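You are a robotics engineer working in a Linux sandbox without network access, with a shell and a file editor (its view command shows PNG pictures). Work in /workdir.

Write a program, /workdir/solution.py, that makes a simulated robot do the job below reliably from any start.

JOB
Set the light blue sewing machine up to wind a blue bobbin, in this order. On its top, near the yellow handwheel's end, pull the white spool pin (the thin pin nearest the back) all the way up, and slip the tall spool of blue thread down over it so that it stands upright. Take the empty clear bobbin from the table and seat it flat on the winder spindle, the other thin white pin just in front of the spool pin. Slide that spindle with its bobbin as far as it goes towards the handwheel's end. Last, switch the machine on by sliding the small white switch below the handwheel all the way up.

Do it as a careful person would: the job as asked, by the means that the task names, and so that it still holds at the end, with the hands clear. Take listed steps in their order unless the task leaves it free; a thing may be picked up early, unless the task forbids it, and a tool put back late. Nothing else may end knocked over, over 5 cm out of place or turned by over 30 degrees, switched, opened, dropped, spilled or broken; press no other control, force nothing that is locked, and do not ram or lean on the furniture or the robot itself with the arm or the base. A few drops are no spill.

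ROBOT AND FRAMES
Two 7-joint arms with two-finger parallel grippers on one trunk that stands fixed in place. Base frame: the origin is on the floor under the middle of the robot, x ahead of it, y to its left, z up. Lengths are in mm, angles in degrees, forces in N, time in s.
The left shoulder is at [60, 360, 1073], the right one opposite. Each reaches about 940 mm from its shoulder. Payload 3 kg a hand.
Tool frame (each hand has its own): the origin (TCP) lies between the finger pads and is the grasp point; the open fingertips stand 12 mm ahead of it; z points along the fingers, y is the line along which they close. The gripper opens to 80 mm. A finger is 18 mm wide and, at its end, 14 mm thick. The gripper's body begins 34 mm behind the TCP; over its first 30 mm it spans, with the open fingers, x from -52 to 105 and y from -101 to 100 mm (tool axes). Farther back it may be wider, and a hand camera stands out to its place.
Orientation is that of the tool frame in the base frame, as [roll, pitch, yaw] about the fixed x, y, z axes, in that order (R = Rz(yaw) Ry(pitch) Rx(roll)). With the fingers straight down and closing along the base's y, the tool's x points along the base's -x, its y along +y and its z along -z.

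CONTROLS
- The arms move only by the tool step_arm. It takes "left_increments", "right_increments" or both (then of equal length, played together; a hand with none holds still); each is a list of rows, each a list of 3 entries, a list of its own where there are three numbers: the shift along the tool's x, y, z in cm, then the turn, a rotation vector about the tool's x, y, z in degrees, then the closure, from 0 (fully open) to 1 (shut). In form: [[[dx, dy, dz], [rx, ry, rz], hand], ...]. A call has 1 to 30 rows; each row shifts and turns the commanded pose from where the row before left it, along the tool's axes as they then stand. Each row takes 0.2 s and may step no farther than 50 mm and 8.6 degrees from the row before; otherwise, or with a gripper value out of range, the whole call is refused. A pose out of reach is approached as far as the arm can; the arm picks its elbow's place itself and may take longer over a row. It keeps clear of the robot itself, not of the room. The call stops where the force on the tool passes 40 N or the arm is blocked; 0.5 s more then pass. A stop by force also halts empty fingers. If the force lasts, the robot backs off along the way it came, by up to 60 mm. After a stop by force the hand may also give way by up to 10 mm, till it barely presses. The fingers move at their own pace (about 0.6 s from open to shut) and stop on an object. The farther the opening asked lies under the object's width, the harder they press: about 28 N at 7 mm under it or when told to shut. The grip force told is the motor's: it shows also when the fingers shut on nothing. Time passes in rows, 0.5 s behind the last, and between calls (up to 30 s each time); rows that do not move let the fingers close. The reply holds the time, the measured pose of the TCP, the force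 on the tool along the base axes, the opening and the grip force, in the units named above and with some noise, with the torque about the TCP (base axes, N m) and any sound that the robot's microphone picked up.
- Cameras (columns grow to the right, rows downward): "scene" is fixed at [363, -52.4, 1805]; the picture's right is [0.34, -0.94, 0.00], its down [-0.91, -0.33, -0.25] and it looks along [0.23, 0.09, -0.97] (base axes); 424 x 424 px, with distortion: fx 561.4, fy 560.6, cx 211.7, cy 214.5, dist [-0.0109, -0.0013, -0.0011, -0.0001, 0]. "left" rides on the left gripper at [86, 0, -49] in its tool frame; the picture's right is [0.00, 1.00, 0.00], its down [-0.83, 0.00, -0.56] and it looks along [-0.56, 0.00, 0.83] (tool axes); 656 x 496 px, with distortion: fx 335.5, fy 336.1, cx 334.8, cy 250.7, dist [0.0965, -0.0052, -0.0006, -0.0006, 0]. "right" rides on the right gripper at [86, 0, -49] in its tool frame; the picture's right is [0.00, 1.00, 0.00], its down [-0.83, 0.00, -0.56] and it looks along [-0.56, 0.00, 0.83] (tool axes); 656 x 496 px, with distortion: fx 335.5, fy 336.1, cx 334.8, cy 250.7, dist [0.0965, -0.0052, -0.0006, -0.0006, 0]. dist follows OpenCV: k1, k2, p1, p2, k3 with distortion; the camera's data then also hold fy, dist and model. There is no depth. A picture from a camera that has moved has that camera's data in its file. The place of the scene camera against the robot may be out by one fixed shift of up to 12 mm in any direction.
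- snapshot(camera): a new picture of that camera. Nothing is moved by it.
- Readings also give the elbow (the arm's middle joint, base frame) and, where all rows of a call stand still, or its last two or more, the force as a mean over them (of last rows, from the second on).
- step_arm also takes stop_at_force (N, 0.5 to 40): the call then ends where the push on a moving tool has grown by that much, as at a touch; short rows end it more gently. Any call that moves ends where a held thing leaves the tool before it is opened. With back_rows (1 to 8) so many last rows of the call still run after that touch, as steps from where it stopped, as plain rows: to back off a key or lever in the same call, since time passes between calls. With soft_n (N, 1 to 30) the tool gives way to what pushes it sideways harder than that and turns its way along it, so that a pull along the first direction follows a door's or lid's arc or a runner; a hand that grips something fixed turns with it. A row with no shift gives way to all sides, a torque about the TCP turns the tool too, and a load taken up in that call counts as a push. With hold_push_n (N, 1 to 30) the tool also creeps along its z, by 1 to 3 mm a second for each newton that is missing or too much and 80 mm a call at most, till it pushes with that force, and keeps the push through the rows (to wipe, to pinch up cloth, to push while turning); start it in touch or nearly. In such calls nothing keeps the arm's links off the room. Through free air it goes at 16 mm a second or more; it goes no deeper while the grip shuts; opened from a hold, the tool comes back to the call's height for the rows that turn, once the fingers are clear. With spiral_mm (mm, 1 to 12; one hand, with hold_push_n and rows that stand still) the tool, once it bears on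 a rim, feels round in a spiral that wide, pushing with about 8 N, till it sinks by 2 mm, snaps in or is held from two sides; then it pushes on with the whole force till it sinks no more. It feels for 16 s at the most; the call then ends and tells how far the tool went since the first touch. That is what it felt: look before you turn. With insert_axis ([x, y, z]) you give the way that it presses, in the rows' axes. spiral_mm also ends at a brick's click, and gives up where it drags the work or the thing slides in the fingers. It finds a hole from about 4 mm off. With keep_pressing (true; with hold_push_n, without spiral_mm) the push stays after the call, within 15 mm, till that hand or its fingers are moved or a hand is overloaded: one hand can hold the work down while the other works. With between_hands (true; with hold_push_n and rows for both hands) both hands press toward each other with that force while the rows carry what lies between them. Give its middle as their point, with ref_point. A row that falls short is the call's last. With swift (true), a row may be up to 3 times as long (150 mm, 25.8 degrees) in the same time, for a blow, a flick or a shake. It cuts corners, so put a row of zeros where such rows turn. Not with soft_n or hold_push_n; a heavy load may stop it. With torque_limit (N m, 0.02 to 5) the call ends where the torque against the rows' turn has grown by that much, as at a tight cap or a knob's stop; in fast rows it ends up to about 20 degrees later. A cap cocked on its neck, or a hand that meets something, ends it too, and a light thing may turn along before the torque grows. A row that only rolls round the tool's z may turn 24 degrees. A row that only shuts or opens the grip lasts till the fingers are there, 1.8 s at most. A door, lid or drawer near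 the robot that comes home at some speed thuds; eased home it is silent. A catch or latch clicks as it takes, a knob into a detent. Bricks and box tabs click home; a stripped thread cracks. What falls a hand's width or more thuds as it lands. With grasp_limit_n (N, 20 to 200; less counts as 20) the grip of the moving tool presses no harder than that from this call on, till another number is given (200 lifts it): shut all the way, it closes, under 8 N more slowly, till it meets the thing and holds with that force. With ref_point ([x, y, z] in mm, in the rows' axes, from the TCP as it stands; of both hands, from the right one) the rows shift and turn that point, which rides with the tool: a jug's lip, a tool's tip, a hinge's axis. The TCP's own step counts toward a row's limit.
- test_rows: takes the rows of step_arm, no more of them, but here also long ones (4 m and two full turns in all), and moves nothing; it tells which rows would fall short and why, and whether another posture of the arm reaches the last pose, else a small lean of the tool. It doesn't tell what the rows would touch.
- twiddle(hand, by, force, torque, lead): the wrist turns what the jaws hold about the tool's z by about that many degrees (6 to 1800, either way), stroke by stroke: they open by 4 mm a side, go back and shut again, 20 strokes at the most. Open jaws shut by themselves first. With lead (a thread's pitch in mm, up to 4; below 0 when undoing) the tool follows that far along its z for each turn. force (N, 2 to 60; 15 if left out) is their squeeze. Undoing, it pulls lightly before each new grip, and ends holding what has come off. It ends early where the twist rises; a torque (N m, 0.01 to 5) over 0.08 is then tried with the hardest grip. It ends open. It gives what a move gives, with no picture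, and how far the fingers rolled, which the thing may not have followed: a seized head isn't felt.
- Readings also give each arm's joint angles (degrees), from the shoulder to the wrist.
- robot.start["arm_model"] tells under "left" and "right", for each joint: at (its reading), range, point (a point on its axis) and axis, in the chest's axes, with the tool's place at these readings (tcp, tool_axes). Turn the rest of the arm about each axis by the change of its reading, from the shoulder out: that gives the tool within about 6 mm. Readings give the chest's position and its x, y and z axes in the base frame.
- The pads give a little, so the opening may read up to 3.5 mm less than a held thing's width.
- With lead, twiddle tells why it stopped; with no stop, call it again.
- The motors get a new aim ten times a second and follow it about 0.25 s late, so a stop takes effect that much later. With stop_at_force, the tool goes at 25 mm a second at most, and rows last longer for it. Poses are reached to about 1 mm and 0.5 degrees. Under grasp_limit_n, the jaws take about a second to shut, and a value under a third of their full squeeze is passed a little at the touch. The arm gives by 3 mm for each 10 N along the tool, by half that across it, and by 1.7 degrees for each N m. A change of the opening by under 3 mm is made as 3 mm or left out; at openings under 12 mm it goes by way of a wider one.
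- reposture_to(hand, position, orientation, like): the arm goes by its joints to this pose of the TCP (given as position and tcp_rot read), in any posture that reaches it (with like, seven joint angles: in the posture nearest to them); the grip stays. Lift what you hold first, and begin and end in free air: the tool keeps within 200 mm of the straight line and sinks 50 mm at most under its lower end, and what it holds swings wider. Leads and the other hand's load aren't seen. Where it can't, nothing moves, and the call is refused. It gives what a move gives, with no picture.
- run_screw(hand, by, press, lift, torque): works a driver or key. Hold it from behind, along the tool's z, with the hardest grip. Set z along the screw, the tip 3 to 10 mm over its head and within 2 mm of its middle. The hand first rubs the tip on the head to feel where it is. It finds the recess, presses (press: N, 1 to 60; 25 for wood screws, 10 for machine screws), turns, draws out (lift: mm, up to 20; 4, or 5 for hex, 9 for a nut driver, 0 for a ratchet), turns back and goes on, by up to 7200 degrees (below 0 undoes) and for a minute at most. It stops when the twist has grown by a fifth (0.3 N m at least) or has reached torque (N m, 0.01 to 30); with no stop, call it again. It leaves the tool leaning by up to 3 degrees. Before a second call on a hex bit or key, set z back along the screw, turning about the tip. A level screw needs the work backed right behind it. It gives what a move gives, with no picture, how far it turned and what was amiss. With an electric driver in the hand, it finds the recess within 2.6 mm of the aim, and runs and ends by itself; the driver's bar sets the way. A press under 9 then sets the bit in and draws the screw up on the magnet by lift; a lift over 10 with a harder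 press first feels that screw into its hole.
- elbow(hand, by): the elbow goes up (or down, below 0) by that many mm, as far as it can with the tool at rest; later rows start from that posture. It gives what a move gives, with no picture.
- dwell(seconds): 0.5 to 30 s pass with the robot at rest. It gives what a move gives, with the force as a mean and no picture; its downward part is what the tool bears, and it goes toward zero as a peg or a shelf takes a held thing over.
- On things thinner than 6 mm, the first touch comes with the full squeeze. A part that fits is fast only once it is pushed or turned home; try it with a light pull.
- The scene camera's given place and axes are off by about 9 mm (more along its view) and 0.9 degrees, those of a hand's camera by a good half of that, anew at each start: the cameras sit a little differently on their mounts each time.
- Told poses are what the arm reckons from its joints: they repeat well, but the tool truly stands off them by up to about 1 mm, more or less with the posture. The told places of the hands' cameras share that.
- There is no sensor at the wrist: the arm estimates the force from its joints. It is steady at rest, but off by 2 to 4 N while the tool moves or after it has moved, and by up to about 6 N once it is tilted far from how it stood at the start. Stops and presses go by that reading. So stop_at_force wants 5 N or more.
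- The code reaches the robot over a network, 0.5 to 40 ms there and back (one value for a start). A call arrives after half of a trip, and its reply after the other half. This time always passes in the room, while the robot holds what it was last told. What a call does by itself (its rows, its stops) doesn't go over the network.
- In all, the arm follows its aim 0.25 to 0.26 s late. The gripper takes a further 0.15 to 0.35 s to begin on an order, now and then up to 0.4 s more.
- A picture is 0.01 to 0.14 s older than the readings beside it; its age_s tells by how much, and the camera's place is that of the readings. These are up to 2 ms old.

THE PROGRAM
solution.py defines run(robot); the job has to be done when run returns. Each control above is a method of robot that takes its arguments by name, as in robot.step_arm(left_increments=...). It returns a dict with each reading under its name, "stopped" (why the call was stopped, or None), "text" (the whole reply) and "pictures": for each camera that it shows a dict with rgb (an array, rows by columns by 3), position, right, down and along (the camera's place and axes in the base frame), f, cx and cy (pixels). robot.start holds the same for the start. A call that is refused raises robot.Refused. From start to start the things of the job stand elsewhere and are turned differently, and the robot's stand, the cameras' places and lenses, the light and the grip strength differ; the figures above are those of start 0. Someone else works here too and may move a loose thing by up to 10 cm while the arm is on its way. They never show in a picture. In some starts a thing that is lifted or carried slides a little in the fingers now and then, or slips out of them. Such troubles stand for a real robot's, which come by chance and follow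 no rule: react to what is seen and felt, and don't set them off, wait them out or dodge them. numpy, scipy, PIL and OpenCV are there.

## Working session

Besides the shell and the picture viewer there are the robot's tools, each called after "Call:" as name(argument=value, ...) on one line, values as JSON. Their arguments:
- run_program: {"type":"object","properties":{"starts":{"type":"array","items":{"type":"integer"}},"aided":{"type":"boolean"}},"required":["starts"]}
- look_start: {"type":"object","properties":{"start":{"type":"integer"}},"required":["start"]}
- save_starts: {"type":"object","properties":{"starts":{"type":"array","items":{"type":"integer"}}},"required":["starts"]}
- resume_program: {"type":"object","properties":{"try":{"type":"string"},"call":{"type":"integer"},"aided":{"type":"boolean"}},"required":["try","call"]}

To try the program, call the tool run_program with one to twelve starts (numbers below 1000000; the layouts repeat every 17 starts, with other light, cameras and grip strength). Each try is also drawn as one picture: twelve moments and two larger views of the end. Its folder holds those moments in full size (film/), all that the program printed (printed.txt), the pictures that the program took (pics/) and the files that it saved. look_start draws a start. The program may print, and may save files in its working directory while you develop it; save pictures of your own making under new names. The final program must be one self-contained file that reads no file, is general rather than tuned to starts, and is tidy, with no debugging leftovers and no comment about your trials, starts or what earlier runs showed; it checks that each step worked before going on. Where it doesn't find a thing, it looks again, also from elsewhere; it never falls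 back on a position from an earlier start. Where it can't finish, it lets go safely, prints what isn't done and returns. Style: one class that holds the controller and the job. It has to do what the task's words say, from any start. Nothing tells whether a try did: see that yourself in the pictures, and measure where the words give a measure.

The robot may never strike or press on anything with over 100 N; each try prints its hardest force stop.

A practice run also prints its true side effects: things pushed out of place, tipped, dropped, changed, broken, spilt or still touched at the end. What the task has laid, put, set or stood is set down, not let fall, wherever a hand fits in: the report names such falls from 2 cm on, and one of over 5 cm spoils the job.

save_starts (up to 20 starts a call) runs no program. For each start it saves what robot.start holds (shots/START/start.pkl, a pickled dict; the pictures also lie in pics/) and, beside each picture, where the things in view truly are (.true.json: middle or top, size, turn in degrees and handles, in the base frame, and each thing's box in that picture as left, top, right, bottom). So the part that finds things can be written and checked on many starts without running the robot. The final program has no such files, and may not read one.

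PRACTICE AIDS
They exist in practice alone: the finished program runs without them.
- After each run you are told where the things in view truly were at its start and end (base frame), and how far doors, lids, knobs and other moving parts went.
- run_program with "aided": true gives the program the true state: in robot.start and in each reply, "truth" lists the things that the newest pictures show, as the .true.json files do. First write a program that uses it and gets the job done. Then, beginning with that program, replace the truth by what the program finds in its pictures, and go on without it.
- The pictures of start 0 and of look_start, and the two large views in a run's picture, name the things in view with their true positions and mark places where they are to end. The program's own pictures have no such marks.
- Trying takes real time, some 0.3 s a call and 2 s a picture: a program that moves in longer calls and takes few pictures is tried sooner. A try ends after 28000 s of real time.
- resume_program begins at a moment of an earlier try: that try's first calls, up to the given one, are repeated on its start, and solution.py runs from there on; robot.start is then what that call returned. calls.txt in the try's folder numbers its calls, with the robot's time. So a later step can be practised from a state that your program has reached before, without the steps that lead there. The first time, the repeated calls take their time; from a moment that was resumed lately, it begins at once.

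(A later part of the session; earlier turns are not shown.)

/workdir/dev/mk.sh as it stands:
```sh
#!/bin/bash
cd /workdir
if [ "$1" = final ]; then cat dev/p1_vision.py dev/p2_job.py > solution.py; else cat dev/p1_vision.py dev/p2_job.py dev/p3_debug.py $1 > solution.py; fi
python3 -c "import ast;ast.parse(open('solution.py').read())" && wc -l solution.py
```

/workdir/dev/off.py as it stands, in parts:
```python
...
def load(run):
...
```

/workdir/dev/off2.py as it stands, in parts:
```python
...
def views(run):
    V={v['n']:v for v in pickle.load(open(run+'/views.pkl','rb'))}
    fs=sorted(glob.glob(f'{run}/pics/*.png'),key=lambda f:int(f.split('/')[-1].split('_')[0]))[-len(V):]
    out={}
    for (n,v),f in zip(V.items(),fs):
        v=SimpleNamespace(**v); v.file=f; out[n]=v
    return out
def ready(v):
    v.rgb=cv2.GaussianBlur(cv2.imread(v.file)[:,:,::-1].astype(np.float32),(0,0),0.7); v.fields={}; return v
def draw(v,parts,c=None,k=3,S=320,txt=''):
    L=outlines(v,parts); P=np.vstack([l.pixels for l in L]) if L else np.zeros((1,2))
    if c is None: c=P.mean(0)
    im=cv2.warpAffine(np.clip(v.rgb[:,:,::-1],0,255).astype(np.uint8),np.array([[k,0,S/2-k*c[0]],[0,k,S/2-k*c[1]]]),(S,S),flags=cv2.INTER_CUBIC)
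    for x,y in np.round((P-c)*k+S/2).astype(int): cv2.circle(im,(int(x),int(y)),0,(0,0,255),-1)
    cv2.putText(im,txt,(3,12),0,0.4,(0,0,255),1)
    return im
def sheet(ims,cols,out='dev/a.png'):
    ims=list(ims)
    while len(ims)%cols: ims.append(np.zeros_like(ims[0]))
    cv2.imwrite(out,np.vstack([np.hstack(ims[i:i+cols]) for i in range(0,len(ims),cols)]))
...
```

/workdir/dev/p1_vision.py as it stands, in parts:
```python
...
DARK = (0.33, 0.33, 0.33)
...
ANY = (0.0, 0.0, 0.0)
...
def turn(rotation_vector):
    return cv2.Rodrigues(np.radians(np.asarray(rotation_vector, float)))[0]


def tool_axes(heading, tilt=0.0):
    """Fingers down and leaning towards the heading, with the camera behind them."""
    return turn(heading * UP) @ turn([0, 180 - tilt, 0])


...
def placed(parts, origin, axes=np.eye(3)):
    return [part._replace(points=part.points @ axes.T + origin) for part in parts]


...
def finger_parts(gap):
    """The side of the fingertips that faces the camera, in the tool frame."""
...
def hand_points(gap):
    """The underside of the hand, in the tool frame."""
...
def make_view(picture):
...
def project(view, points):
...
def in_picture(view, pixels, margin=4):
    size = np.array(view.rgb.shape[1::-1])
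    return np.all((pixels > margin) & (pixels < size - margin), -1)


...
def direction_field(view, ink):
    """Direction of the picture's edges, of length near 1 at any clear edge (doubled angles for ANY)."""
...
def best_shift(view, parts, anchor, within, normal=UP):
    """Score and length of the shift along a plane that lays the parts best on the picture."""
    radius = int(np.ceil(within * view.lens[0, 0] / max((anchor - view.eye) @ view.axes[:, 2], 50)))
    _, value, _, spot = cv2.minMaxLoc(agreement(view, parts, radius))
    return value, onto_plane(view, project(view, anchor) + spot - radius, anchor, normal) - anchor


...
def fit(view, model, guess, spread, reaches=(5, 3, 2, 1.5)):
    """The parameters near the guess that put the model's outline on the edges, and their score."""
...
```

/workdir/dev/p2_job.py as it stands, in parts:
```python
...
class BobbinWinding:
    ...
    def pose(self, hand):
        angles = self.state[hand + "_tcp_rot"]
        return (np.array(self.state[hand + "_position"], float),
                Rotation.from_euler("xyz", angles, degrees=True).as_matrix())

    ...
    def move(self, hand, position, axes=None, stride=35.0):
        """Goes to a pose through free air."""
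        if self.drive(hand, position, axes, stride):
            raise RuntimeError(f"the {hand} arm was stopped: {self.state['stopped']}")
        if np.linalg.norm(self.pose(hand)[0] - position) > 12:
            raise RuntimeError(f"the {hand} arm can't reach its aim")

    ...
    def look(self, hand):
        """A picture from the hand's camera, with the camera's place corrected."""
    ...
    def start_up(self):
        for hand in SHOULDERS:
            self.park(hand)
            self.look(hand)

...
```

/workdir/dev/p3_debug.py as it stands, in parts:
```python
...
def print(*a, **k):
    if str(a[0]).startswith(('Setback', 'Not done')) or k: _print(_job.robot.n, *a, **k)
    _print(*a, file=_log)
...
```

View /workdir/dev/a.png

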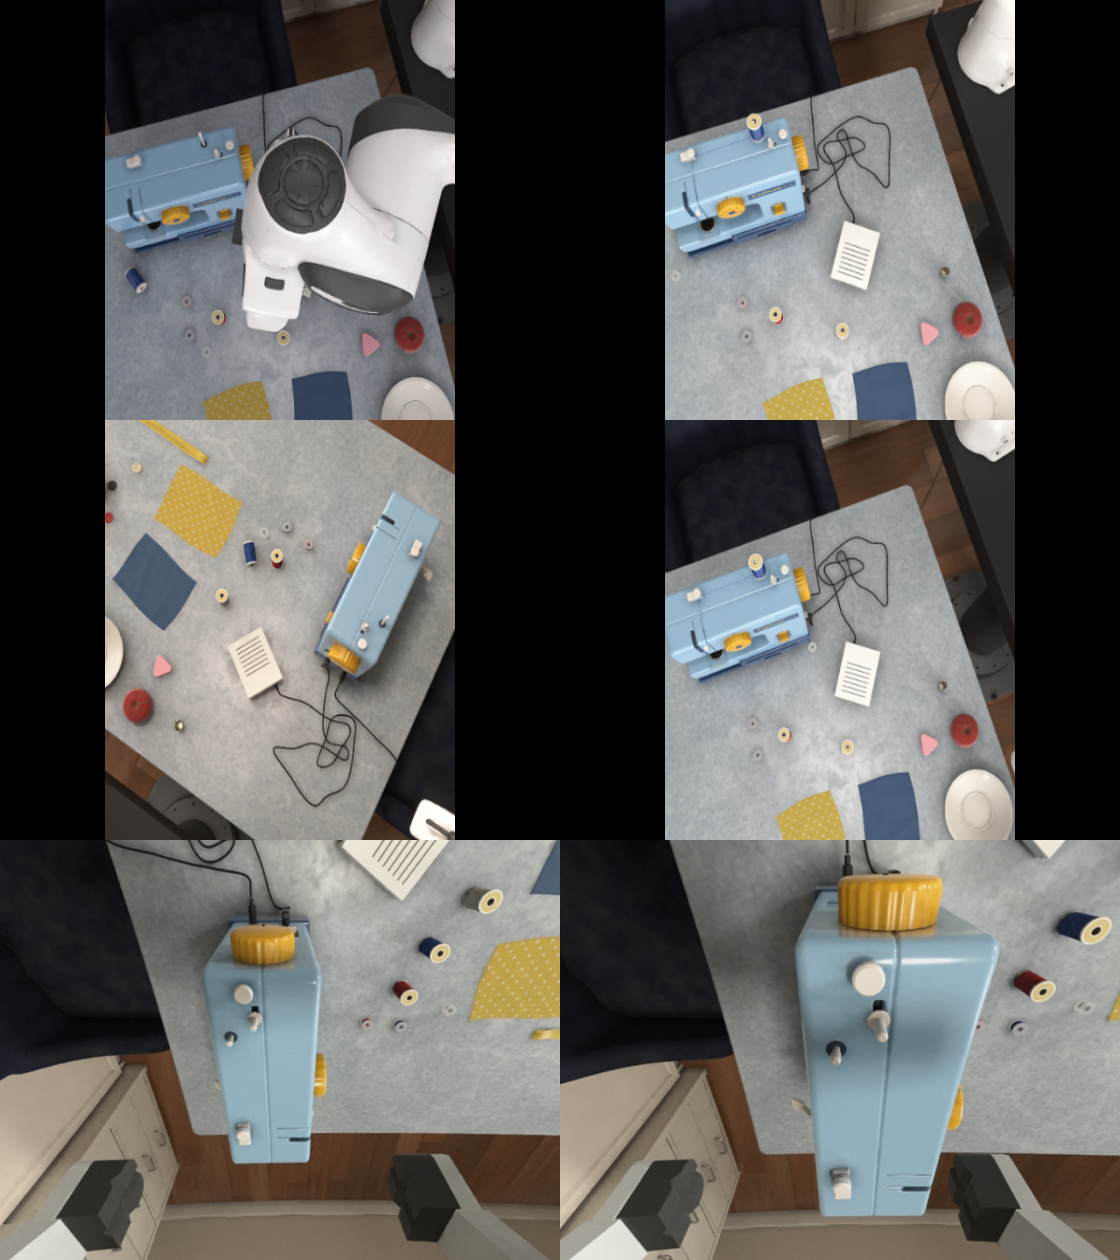

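```bash
cd /workdir; for r in runs/011_*; do echo -n "$(basename $r) "; grep "camera errors" $r/debug.txt | python3 -c "
import sys,re
s=sys.stdin.read(); a=re.findall(r'array\(\[(.*?)\]\)',s); print(' | '.join(re.sub(r' +','',x) for x in a[::2]))"; done; for r in 5 6 8 10 12 13 26 28; do echo -n "$r: "; grep "fit measure_load" runs/011_start$r/debug.txt | sed -E 's/.*pic [0-9]+ //; s/ +/ /g' | tr '\n' ' '; echo; done
cat > dev/t1.py <<'EOF'
exec(open('dev/off2.py').read())
import json
fs=sorted(glob.glob('runs/011_start16/pics/*right.png')); print(fs[:4])
ims=[]
for f in fs[1:4]:
    d=json.load(open(f[:-4]+'.json'))
    if f==fs[1]: print(d)
d=pickle.load(open('shots/16/start.pkl','rb'))
for h in('left','right'):
    v=make_view(d['pictures'][h]); R=Rotation.from_euler('xyz',d[h+'_tcp_rot'],degrees=True).as_matrix(); P=np.array(d[h+'_position'])
    print(h,(v.eye-P)@R,(R.T@v.axes).T.ravel(),v.lens[0,0],v.lens[:2,2])
EOF
python3 dev/t1.py
```

```text
011_start10 -2.89,-1.53,8.18,0.28,0.01,-0.32 | 11.92,-1.43,-1.2,0.24,-0.12,-0.23
011_start12 3.18,-5.18,-5.31,-0.02,-0.12,0.61 | 5.95,-3.3,-3.18,-0.18,-0.26,0.09
011_start13 -2.75,2.85,-1.52,-0.13,-0.21,0.54 | -1.35,-0.08,-0.6,0.2,-0.12,-0.16
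011_start14 0.24,2.74,1.95,-0.1,-0.06,0.47 | -3.69,0.9,10.43,0.27,0.02,-0.12
011_start15 -3.43,-0.58,12.27,-0.06,-0.05,0.22 | 4.99,0.17,0.18,0.47,-0.02,-0.31
011_start16 -1.48,4.5,-3.54,0.52,-0.15,-0.33 | -14.09,3.56,10.57,0.39,-0.01,-0.2
011_start26 -0.05,3.75,0.78,0.01,-0.16,0.27 | -3.41,-4.82,-5.05,0.19,-0.12,-0.06
011_start28 4.08,0.,2.2,0.03,-0.2,0.11 | -1.75,-1.45,1.03,-0.43,-0.06,0.72
011_start5 11.5,4.03,-4.32,0.29,-0.19,-0.12 | -2.7,2.54,-0.47,0.02,-0.04,0.28
011_start6 -1.04,0.75,3.65,0.21,0.,-0.29 | 1.4,-1.28,-2.76,0.5,-0.02,-0.54
011_start7 4.08,0.93,-5.93,-0.04,-0.21,0.42 | 6.22,4.21,-6.36,0.36,-0.09,-0.14
011_start8 -4.7,-2.81,0.2,0.12,-0.12,-0.07 | 4.57,4.05,-7.56,-0.17,-0.13,0.38
5: [ 4.62 -0.39 12.57 0.14 2.26 -0.18] 0.64 [ 4.84 -0.15 12.75 0. 0.05 -0.4 ] 0.65 [ 1.58 -0.3 9.26 0.76 0.4 -0.06] 0.69 [ 1.62 -0.25 8.95 0.43 0.67 -0.33] 0.66 [ 1.42 -0.35 9.47 -0.44 -1.59 0.26] 0.66 
6: [ 1.01 -0.09 12.95 -0.17 0.21 0.52] 0.77 [ 1. -0.18 12.57 0.07 0.08 0.36] 0.74 [-0.31 -0.1 7.5 0.05 0.14 -0.16] 0.74 [-0.13 0.3 7.97 0. -0.06 -0.07] 0.75 [-0.03 -0.06 7.7 -0.1 -0.15 0. ] 0.83 
8: [ 0.72 -0.3 13.23 0.12 0.22 -0.16] 0.76 [ 1.16 -0.15 13.28 -0.21 -0.02 -0.24] 0.77 [ 1.45 0.14 8.64 0.02 0.18 -0.05] 0.74 [ 1.61 -0.31 8.59 0.33 0.02 -0.1 ] 0.71 [ 1.26 -0.16 8.83 -0.29 -1.15 0.15] 0.69 
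10: [ 2.57 0.76 12.29 0.09 1.08 -0.37] 0.73 [ 2.4 0.46 12.28 -0.17 -0.08 -0.61] 0.68 [-0.25 0.32 8.18 0.55 1.33 0.04] 0.81 [-0.3 0.43 8.14 -0.17 -0.51 -0.07] 0.77 [-0.05 0.29 8.04 -0.21 -0.1 0.15] 0.85 
12: [ 1.86 0.1 12.59 -0.1 0.25 -0.62] 0.76 [ 1.73 0.32 12.44 -0.11 -0.01 -0.18] 0.73 [ 0.37 0.14 8.02 0.18 0.24 -0.01] 0.75 [ 0.65 0.22 9.81 0.18 -0.23 -0.12] 0.77 [ 0.48 -0.12 9.79 0.04 0.04 -0.09] 0.75 [ 0.49 0.04 9.88 -0.28 -0.28 0.01] 0.84 
13: [ 5.31 -0.1 12.15 -0.2 -0.46 -0.73] 0.60 [ 5.2 -0.08 12.16 -0.24 0.05 -0.84] 0.58 
26: [ 2.49 0.61 11.87 0.23 0.64 0.15] 0.69 [ 2.51 0.3 12.08 -0.06 0. -0.22] 0.65 [-1.32 -0. 7.05 0.46 0.5 0.05] 0.73 [-1.61 0.38 6.59 -0.32 -0.36 0.07] 0.69 [-1.2 0.05 6.96 -0.07 -0.19 0.1 ] 0.81 
28: [ 3.41 -0.01 12.45 0.1 0.3 -0.6 ] 0.73 [ 3.66 0.01 12.73 0.2 0.01 0.83] 0.71 
['runs/011_start16/pics/000_right.png', 'runs/011_start16/pics/007_right.png', 'runs/011_start16/pics/011_right.png', 'runs/011_start16/pics/015_right.png']
{'position': [353.6, -360.6, 1241.1], 'right': [0.0006, 1.0, -0.0005], 'down': [0.8276, -0.0002, 0.5613], 'along': [0.5613, -0.0008, -0.8276], 'f': 335.5, 'cx': 334.8, 'cy': 250.7, 'fy': 336.1, 'dist': [0.0965, -0.0052, -0.0006, -0.0006, 0], 'model': 'radial', 'age_s': 0.038}
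left [ 85.49  -0.25 -48.95] [ 0.    1.    0.   -0.83  0.   -0.56 -0.56  0.    0.83] 335.5 [334.8 250.7]
right [ 86.7  -0.7 -48.1] [-0.    1.    0.   -0.83  0.   -0.56 -0.56 -0.    0.83] 335.5 [334.8 250.7]
```

```bash
cd /workdir; cat > dev/t1.py <<'EOF'
exec(open('dev/off2.py').read())
import json
def toolview(f,P,R):
    d=json.load(open(f[:-4]+'.json')); d['rgb']=cv2.imread(f)[:,:,::-1]; v=make_view(d); v.eye,v.axes=(v.eye-P)@R,R.T@v.axes; return v
V=views('runs/011_start16'); ims=[]
for n in list(V)[1:5]:
    w=V[n]
    if 'right' not in w.file: continue
    P=np.array(w.state['right_position']); R=Rotation.from_euler('xyz',w.state['right_tcp_rot'],degrees=True).as_matrix()
    v=toolview(w.file,P,R); fingers=finger_parts(w.state['right_finger_gap']); along=v.axes[:,2]
    tries=[(d,*best_shift(v,placed(fingers,d*along),d*along,18,along)) for d in range(-26,27,2)]
    print(w.file,[(d,round(s,2)) for d,s,_ in tries])
    for g in ([-14,3.6,10.6],[6,-2.4,-3]):
        x,s=fit(v,lambda x:placed(fingers,x[:3],turn(x[3:])),[*g,0,0,0],[3,3,3,.3,.3,.5]); print(x,s)
        if len(ims)<4:
            im=draw(v,placed(fingers,x[:3],turn(x[3:])),c=np.array([328,420]),k=1.6,S=1050)[400:650]; ims.append(im)
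sheet(ims,1)
EOF
python3 dev/t1.py
```

```text
runs/011_start16/pics/007_right.png [(-26, 0.49), (-24, 0.47), (-22, 0.42), (-20, 0.34), (-18, 0.33), (-16, 0.34), (-14, 0.37), (-12, 0.47), (-10, 0.62), (-8, 0.62), (-6, 0.71), (-4, 0.76), (-2, 0.6), (0, 0.52), (2, 0.48), (4, 0.48), (6, 0.56), (8, 0.64), (10, 0.64), (12, 0.7), (14, 0.7), (16, 0.78), (18, 0.77), (20, 0.63), (22, 0.6), (24, 0.49), (26, 0.45)]
[-14.05   3.66  10.89   0.26  -0.01   0.15] 0.8138347864151001
[ 4.81 -3.   -4.13  0.29 -0.03 -0.49] 0.28316444158554077
runs/011_start16/pics/011_right.png [(-26, 0.46), (-24, 0.44), (-22, 0.42), (-20, 0.41), (-18, 0.43), (-16, 0.49), (-14, 0.61), (-12, 0.57), (-10, 0.58), (-8, 0.6), (-6, 0.77), (-4, 0.73), (-2, 0.61), (0, 0.53), (2, 0.48), (4, 0.45), (6, 0.47), (8, 0.55), (10, 0.48), (12, 0.45), (14, 0.49), (16, 0.57), (18, 0.66), (20, 0.65), (22, 0.68), (24, 0.68), (26, 0.63)]
[-13.06   3.25   9.29   0.17  -0.08   0.02] 0.4119799733161926
[ 5.23 -2.62 -2.16  0.12 -0.09  0.03] 0.0115573825314641
runs/011_start16/pics/015_right.png [(-26, 0.47), (-24, 0.45), (-22, 0.44), (-20, 0.42), (-18, 0.47), (-16, 0.54), (-14, 0.62), (-12, 0.61), (-10, 0.57), (-8, 0.62), (-6, 0.76), (-4, 0.8), (-2, 0.63), (0, 0.56), (2, 0.5), (4, 0.49), (6, 0.47), (8, 0.51), (10, 0.55), (12, 0.45), (14, 0.54), (16, 0.56), (18, 0.58), (20, 0.63), (22, 0.63), (24, 0.64), (26, 0.67)]
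[-13.1    3.05  10.58   0.3   -0.07  -0.31] 0.4104788303375244
[ 4.9  -2.34 -2.28  0.01 -0.1   0.3 ] 0.11574116349220276
```

View /workdir/dev/a.png

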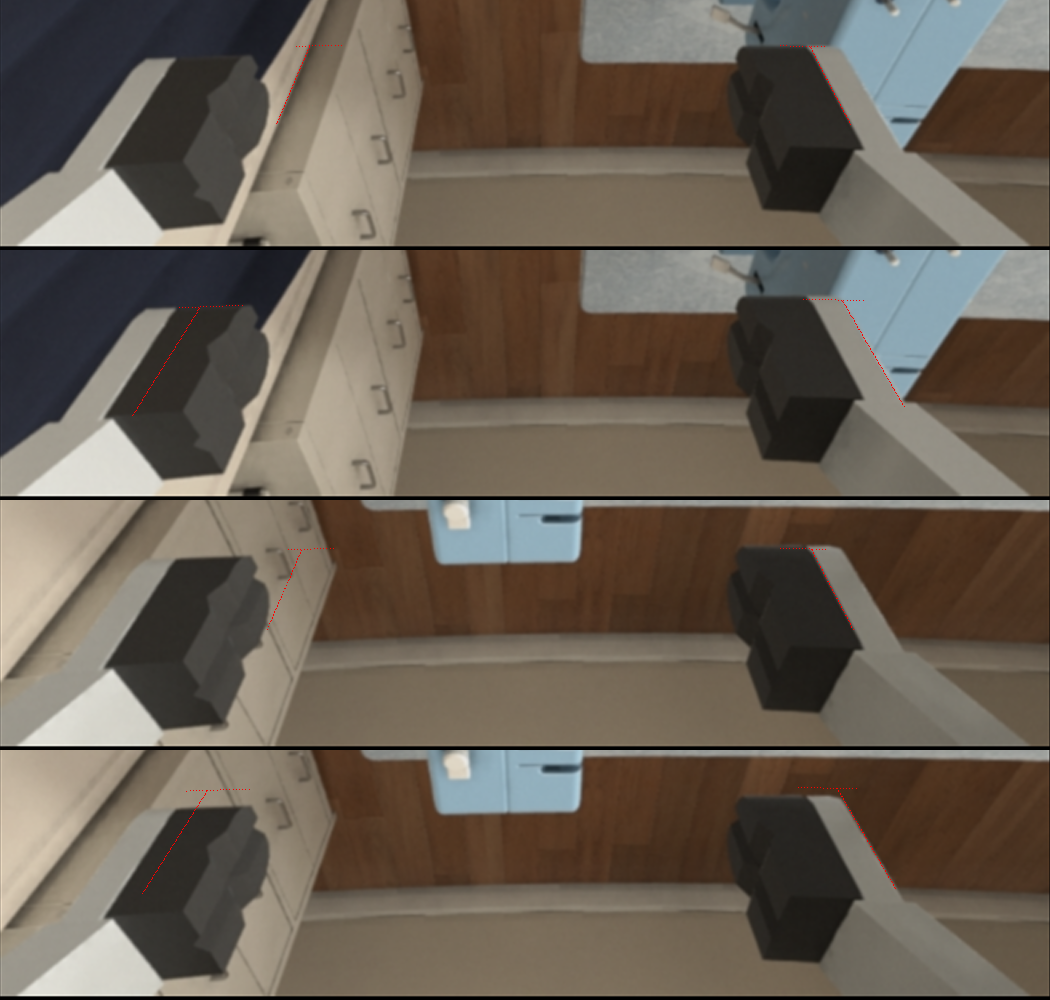

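```bash
cd /workdir; python3 - <<'EOF'
import pickle,json,numpy as np
d=pickle.load(open('shots/0/start.pkl','rb'))
m=d['arm_model']['left']; print(type(m), list(m) if isinstance(m,dict) else '')
print(json.dumps(m)[:1500])
seen={}
import glob
for k in range(17):
    pin=None; T=[]
    for f in glob.glob(f'shots/{k}/pics/*.true.json'): T+=json.load(open(f))['things']
    pin=[t for t in T if t['name']=='spool pin seat']
    if not pin: continue
    o=np.array(pin[0]['top'])
    for t in T:
        if 'size' in t and 'centre' in t and t['name'] not in('thread spool','empty bobbin'): seen.setdefault(t['name'],set()).add((tuple((np.array(t['centre'])-o*[1,1,0]).round().astype(int).tolist()),tuple(t['size']),t.get('yaw')))
for n,v in seen.items(): print(n,len(v),sorted(v)[0])
EOF
cat > dev/t1.py <<'EOF'
exec(open('dev/off2.py').read())
import json
def toolview(f,P,R):
    d=json.load(open(f[:-4]+'.json')); d['rgb']=cv2.imread(f)[:,:,::-1]; v=make_view(d); v.eye,v.axes=(v.eye-P)@R,R.T@v.axes; return v
for run in sorted(glob.glob('runs/011_*')):
    V=views(run); out=[]
    for h in ('left','right'):
        W=[w for w in V.values() if h in w.file and w.state[h+'_finger_gap']>78][:3]
        if len(W)<3: continue
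        vs=[toolview(w.file,np.array(w.state[h+'_position']),Rotation.from_euler('xyz',w.state[h+'_tcp_rot'],degrees=True).as_matrix()) for w in W]
        v=vs[0]; v.fields={ink:np.mean([direction_field(u,ink) for u in vs],0) for ink in (DARK,ANY)}
        fingers=finger_parts(80); along=v.axes[:,2]
        T=[(d,best_shift(v,placed(fingers,d*along),d*along,18,along)[0]) for d in np.arange(-26,27,1.5)]
        d,s=max(T,key=lambda t:t[1]); out.append('%s d %.0f %.2f false %.2f'%(h,d,s,max(t for e,t in T if abs(e-d)>7)))
    print(run,out)
EOF
python3 dev/t1.py
```

```text
<class 'dict'> ['at', 'range', 'point', 'axis', 'slides', 'tcp', 'tool_axes']
{"at": [5.74, -5.83, 5.44, 106.77, 0.63, 78.99, 10.99], "range": [[-164.0, 164.0], [-99.0, 99.0], [-164.0, 164.0], [6.0, 174.0], [-164.0, 164.0], [-33.0, 179.0], [-209.0, 119.0]], "point": [[60.0, 360.0, 0.0], [60.0, 360.0, 0.0], [28.1, 363.2, 314.4], [108.6, 347.3, 322.7], [493.8, 271.2, 330.7], [493.8, 271.2, 330.7], [580.2, 254.2, 223.7]], "axis": [[0.0, 0.0, -1.0], [0.1001, 0.995, 0.0], [0.1011, -0.0102, -0.9948], [0.1934, 0.9811, 0.0096], [-0.9635, 0.1881, 0.1902], [0.1914, 0.9815, -0.0012], [-0.0004, 0.0013, 1.0]], "slides": [false, false, false, false, false, false, false], "tcp": [580.3, 254.1, 123.7], "tool_axes": [[-1.0, 0.0007, -0.0004], [0.0007, 1.0, -0.0013], [0.0004, -0.0013, -1.0]]}
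sewing machine 2 ((77, 30, 875), (272.0, 109.0, 251.0), -180.0)
power plug 1 ((-70, 10, 802), (10.0, 10.0, 20.0), -90.0)
pedal plug 1 ((-68, 52, 809), (10.0, 25.0, 16.0), -90.0)
wound bobbin 1 ((120, 257, 756), (20.0, 20.0, 12.0), -180.0)
foot pedal 1 ((-144, 180, 761), (74.0, 116.0, 22.0), 147.0)
runs/011_start10 ['left d 8 0.87 false 0.60', 'right d -8 0.77 false 0.55']
runs/011_start12 ['left d -6 0.88 false 0.55', 'right d -6 0.80 false 0.55']
runs/011_start13 ['left d 1 0.88 false 0.60', 'right d -0 0.91 false 0.61']
runs/011_start14 ['right d 10 0.88 false 0.60']
runs/011_start15 ['left d 12 0.87 false 0.60', 'right d -4 0.83 false 0.54']
runs/011_start16 ['right d -4 0.75 false 0.56']
runs/011_start26 ['left d 1 0.89 false 0.60', 'right d -2 0.87 false 0.65']
runs/011_start28 ['left d -0 0.85 false 0.64', 'right d 2 0.84 false 0.53']
runs/011_start5 ['left d -11 0.77 false 0.69', 'right d 1 0.89 false 0.60']
runs/011_start6 ['left d 4 0.89 false 0.56', 'right d -4 0.82 false 0.60']
runs/011_start7 ['right d -10 0.83 false 0.66']
runs/011_start8 ['left d 2 0.91 false 0.58', 'right d -10 0.78 false 0.56']
```

```bash
cd /workdir; cat > dev/t1.py <<'EOF'
exec(open('dev/off2.py').read())
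V=views('runs/011_start15'); ns=[n for n in V if 47<n<71]; print(ns); ims=[]
for n in ns:
    v=ready(V[n]); c=project(v,np.array([681,135,762.])); 
    if in_picture(v,c): ims.append(draw(v,[],c=c,k=2.6,S=300,txt=str(n)))
V=views('runs/011_start13'); ns=[n for n in V if 86<n<100 or 149<n<169]; print(ns)
for n in ns:
    v=ready(V[n]); c=project(v,np.array([894,-109,756.])); 
    if in_picture(v,c): ims.append(draw(v,[],c=c,k=2.6,S=300,txt=str(n)))
V=views('runs/011_start28'); ns=[n for n in V if 83<n<91]; print(ns)
for n in ns:
    v=ready(V[n]); c=project(v,np.array([641,-19,756.])); 
    if in_picture(v,c): ims.append(draw(v,[],c=c,k=1.6,S=300,txt=str(n)))
sheet(ims[:12],4)
EOF
python3 dev/t1.py
```

```text
[52, 55, 58, 61, 64, 67, 70]
[90, 93, 96, 99, 153, 156, 159, 162, 165, 168]
[87, 90]
```

View /workdir/dev/a.png

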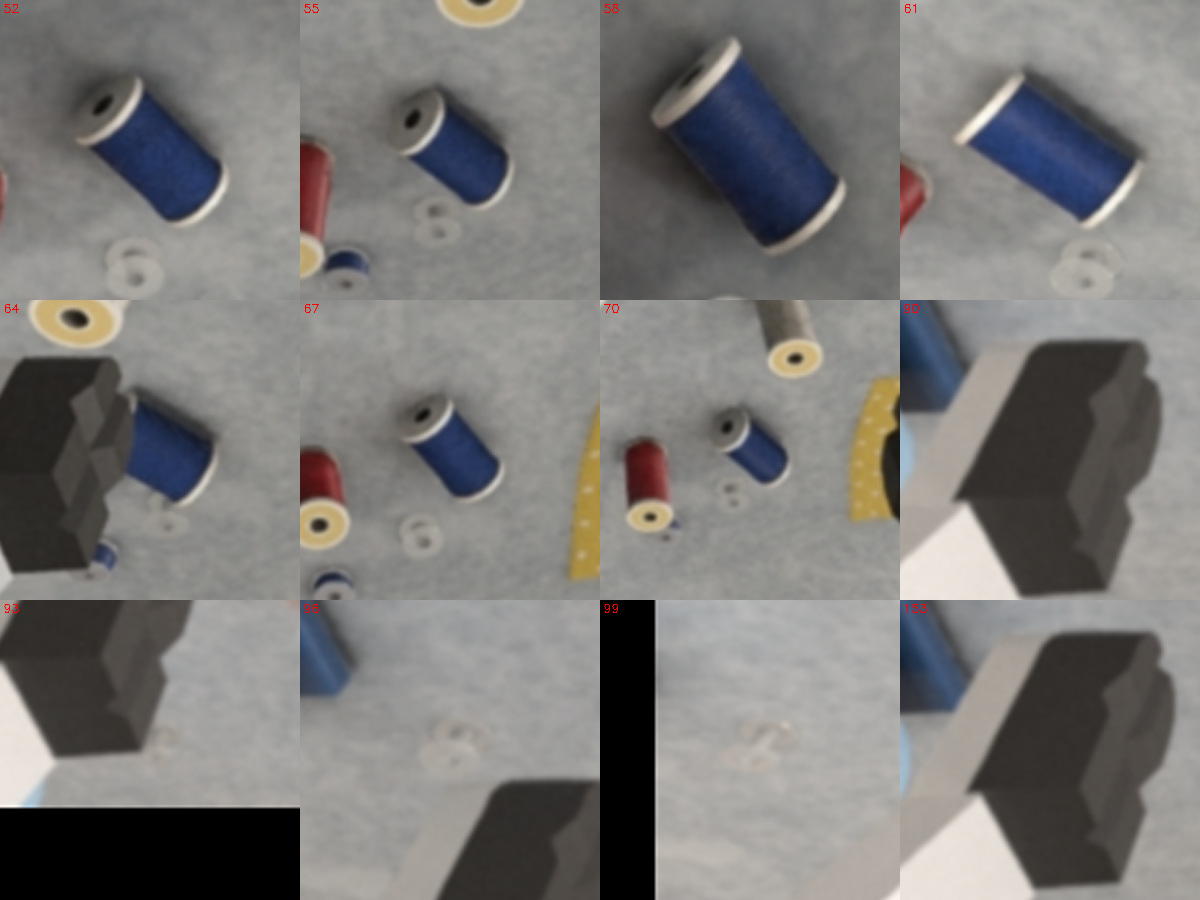

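```bash
cd /workdir; cat > dev/x2.py <<'EOF'

def _main(job):
    job.start_up()
    job.move("left", np.array([480., 60, 1080]), tool_axes(0))
    job.move("right", np.array([480., -230, 1170]), tool_axes(80, 52))
    for h in (0, -90, -170):
        job.move("left", np.array([480., 60, 1080]), tool_axes(h))
        v = job.look("right"); P, R = job.pose("left")
        v.marks.append(project(v, P + hand_points(80) @ R.T))
        print('pose', P, job.state['left_joint angles'])
EOF
dev/mk.sh dev/x2.py
```

```text
1025 solution.py
```

Call:
run_program(starts=[0], aided=true)

```text
start 0: the program ran to its end; ended at 23 s after 17 calls; force stops 0; side effects: spool pin was not taken as far as it goes; power switch was not taken as far as it goes; picture: runs/012_start0/film.png
truly, at the start (base frame, mm): spool pin middle [650.0, -117.0, 978.0], slid to -0.0 (shut 0.0, open 32.0); thread spool middle [645.0, 151.0, 772.0], turned 108.0 degrees; spool pin seat top [650.0, -117.0, 986.0], turned -180.0 degrees; empty bobbin middle [745.0, 207.0, 756.0], turned 53.0 degrees; winder spindle seat top [630.0, -94.0, 990.0], turned -180.0 degrees; power switch middle [587.0, -59.0, 853.0], slid to -0.0 (shut 0.0, open 10.0); winder spindle middle [630.0, -94.0, 995.0], turned to -0.0 degrees (shut 0.0, open 360.0); handwheel middle [580.0, -87.0, 940.0], turned to -0.0 degrees (shut 0.0, open 360.0); stitch dial middle [726.0, -30.0, 947.0], turned to 40.0 degrees (shut 0.0, open 280.0); sewing machine middle [727.0, -87.0, 875.0], turned -180.0 degrees; power plug middle [580.0, -107.0, 802.0], turned -90.0 degrees; pedal plug middle [582.0, -65.0, 809.0], turned -90.0 degrees; reverse lever middle [645.0, -37.0, 851.0], slid to -0.0 (shut 0.0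, open 12.0); tension dial middle [783.0, -46.0, 954.0], turned to 80.0 degrees (shut 0.0, open 160.0); presser foot lever middle [799.0, -159.0, 885.0], turned to -0.0 degrees (shut 0.0, open 55.0); thread spool middle [575.0, 190.0, 772.0], turned 180.0 degrees
truly, at the end (base frame, mm): spool pin middle [650.0, -117.0, 978.0], slid to -0.0 (shut 0.0, open 32.0); thread spool middle [645.0, 151.0, 772.0], turned 108.0 degrees; spool pin seat top [650.0, -117.0, 986.0], turned -180.0 degrees; empty bobbin middle [745.0, 207.0, 756.0], turned 53.0 degrees; winder spindle seat top [630.0, -94.0, 990.0], turned -180.0 degrees; power switch middle [587.0, -59.0, 853.0], slid to -0.0 (shut 0.0, open 10.0); handwheel middle [580.0, -87.0, 940.0], turned to -0.0 degrees (shut 0.0, open 360.0); winder spindle middle [630.0, -94.0, 995.0], turned to -0.0 degrees (shut 0.0, open 360.0); stitch dial middle [726.0, -30.0, 947.0], turned to 40.0 degrees (shut 0.0, open 280.0); reverse lever middle [645.0, -37.0, 851.0], slid to -0.0 (shut 0.0, open 12.0); pedal tread middle [509.0, 67.0, 772.0], turned to -0.0 degrees (shut 0.0, open 7.0); pedal plug middle [582.0, -65.0, 809.0], turned -90.0 degrees; foot pedal middle [506.0, 63.0, 761.0], turned 147.0 degrees; power plug middle [580.0, -107.0, 802.0], turned -90.0 degrees; sewing machine middle [727.0, -87.0, 875.0], turned -180.0 degrees; tension dial middle [783.0, -46.0, 954.0], turned to 80.0 degrees (shut 0.0, open 160.0)
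truly, parts that move: spool pin slides from 0 (shut) to 32 (open) mm: -0 at the start, -0 to -0 on the way, -0 at the end; power switch slides from 0 (shut) to 10 (open) mm: -0 at the start, -0 to -0 on the way, -0 at the end; winder spindle turns from 0 (shut) to 360 (open) degrees: -0 at the start, -0 to -0 on the way, -0 at the end; handwheel turns from 0 (shut) to 360 (open) degrees: -0 at the start, -0 to -0 on the way, -0 at the end; stitch dial turns from 0 (shut) to 280 (open) degrees: 40 at the start, 40 to 40 on the way, 40 at the end; reverse lever slides from 0 (shut) to 12 (open) mm: -0 at the start, -0 to -0 on the way, -0 at the end; tension dial turns from 0 (shut) to 160 (open) degrees: 80 at the start, 80 to 80 on the way, 80 at the end; presser foot lever turns from 0 (shut) to 55 (open) degrees: -0 at the start, -0 to -0 on the way, -0 at the end
```

```bash
cd /workdir; grep pose runs/012_start0/debug.txt; cat > dev/t1.py <<'EOF'
exec(open('dev/off2.py').read())
V=views('runs/012_start0'); ims=[]
for n in list(V)[-3:]:
    v=ready(V[n]); im=cv2.resize(cv2.imread(v.file),None,fx=1.5,fy=1.5,interpolation=cv2.INTER_CUBIC)
    for x,y in np.round(v.marks[-1]*1.5).astype(int): cv2.circle(im,(int(x),int(y)),1,(0,0,255),-1)
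    ims.append(im[:640,250:750])
sheet(ims,3)
EOF
python3 dev/t1.py
```

```text
pose [ 480.4   60.4 1080.2] [12.4, -6.0, 22.5, 123.5, 2.3, 62.4, 33.7]
pose [ 480.7   60.1 1079.9] [16.9, -5.9, 18.1, 123.8, 1.9, 61.8, -55.6]
pose [ 480.7   60.4 1079.4] [20.8, -5.8, 14.2, 123.8, 2.1, 61.8, -136.5]
```

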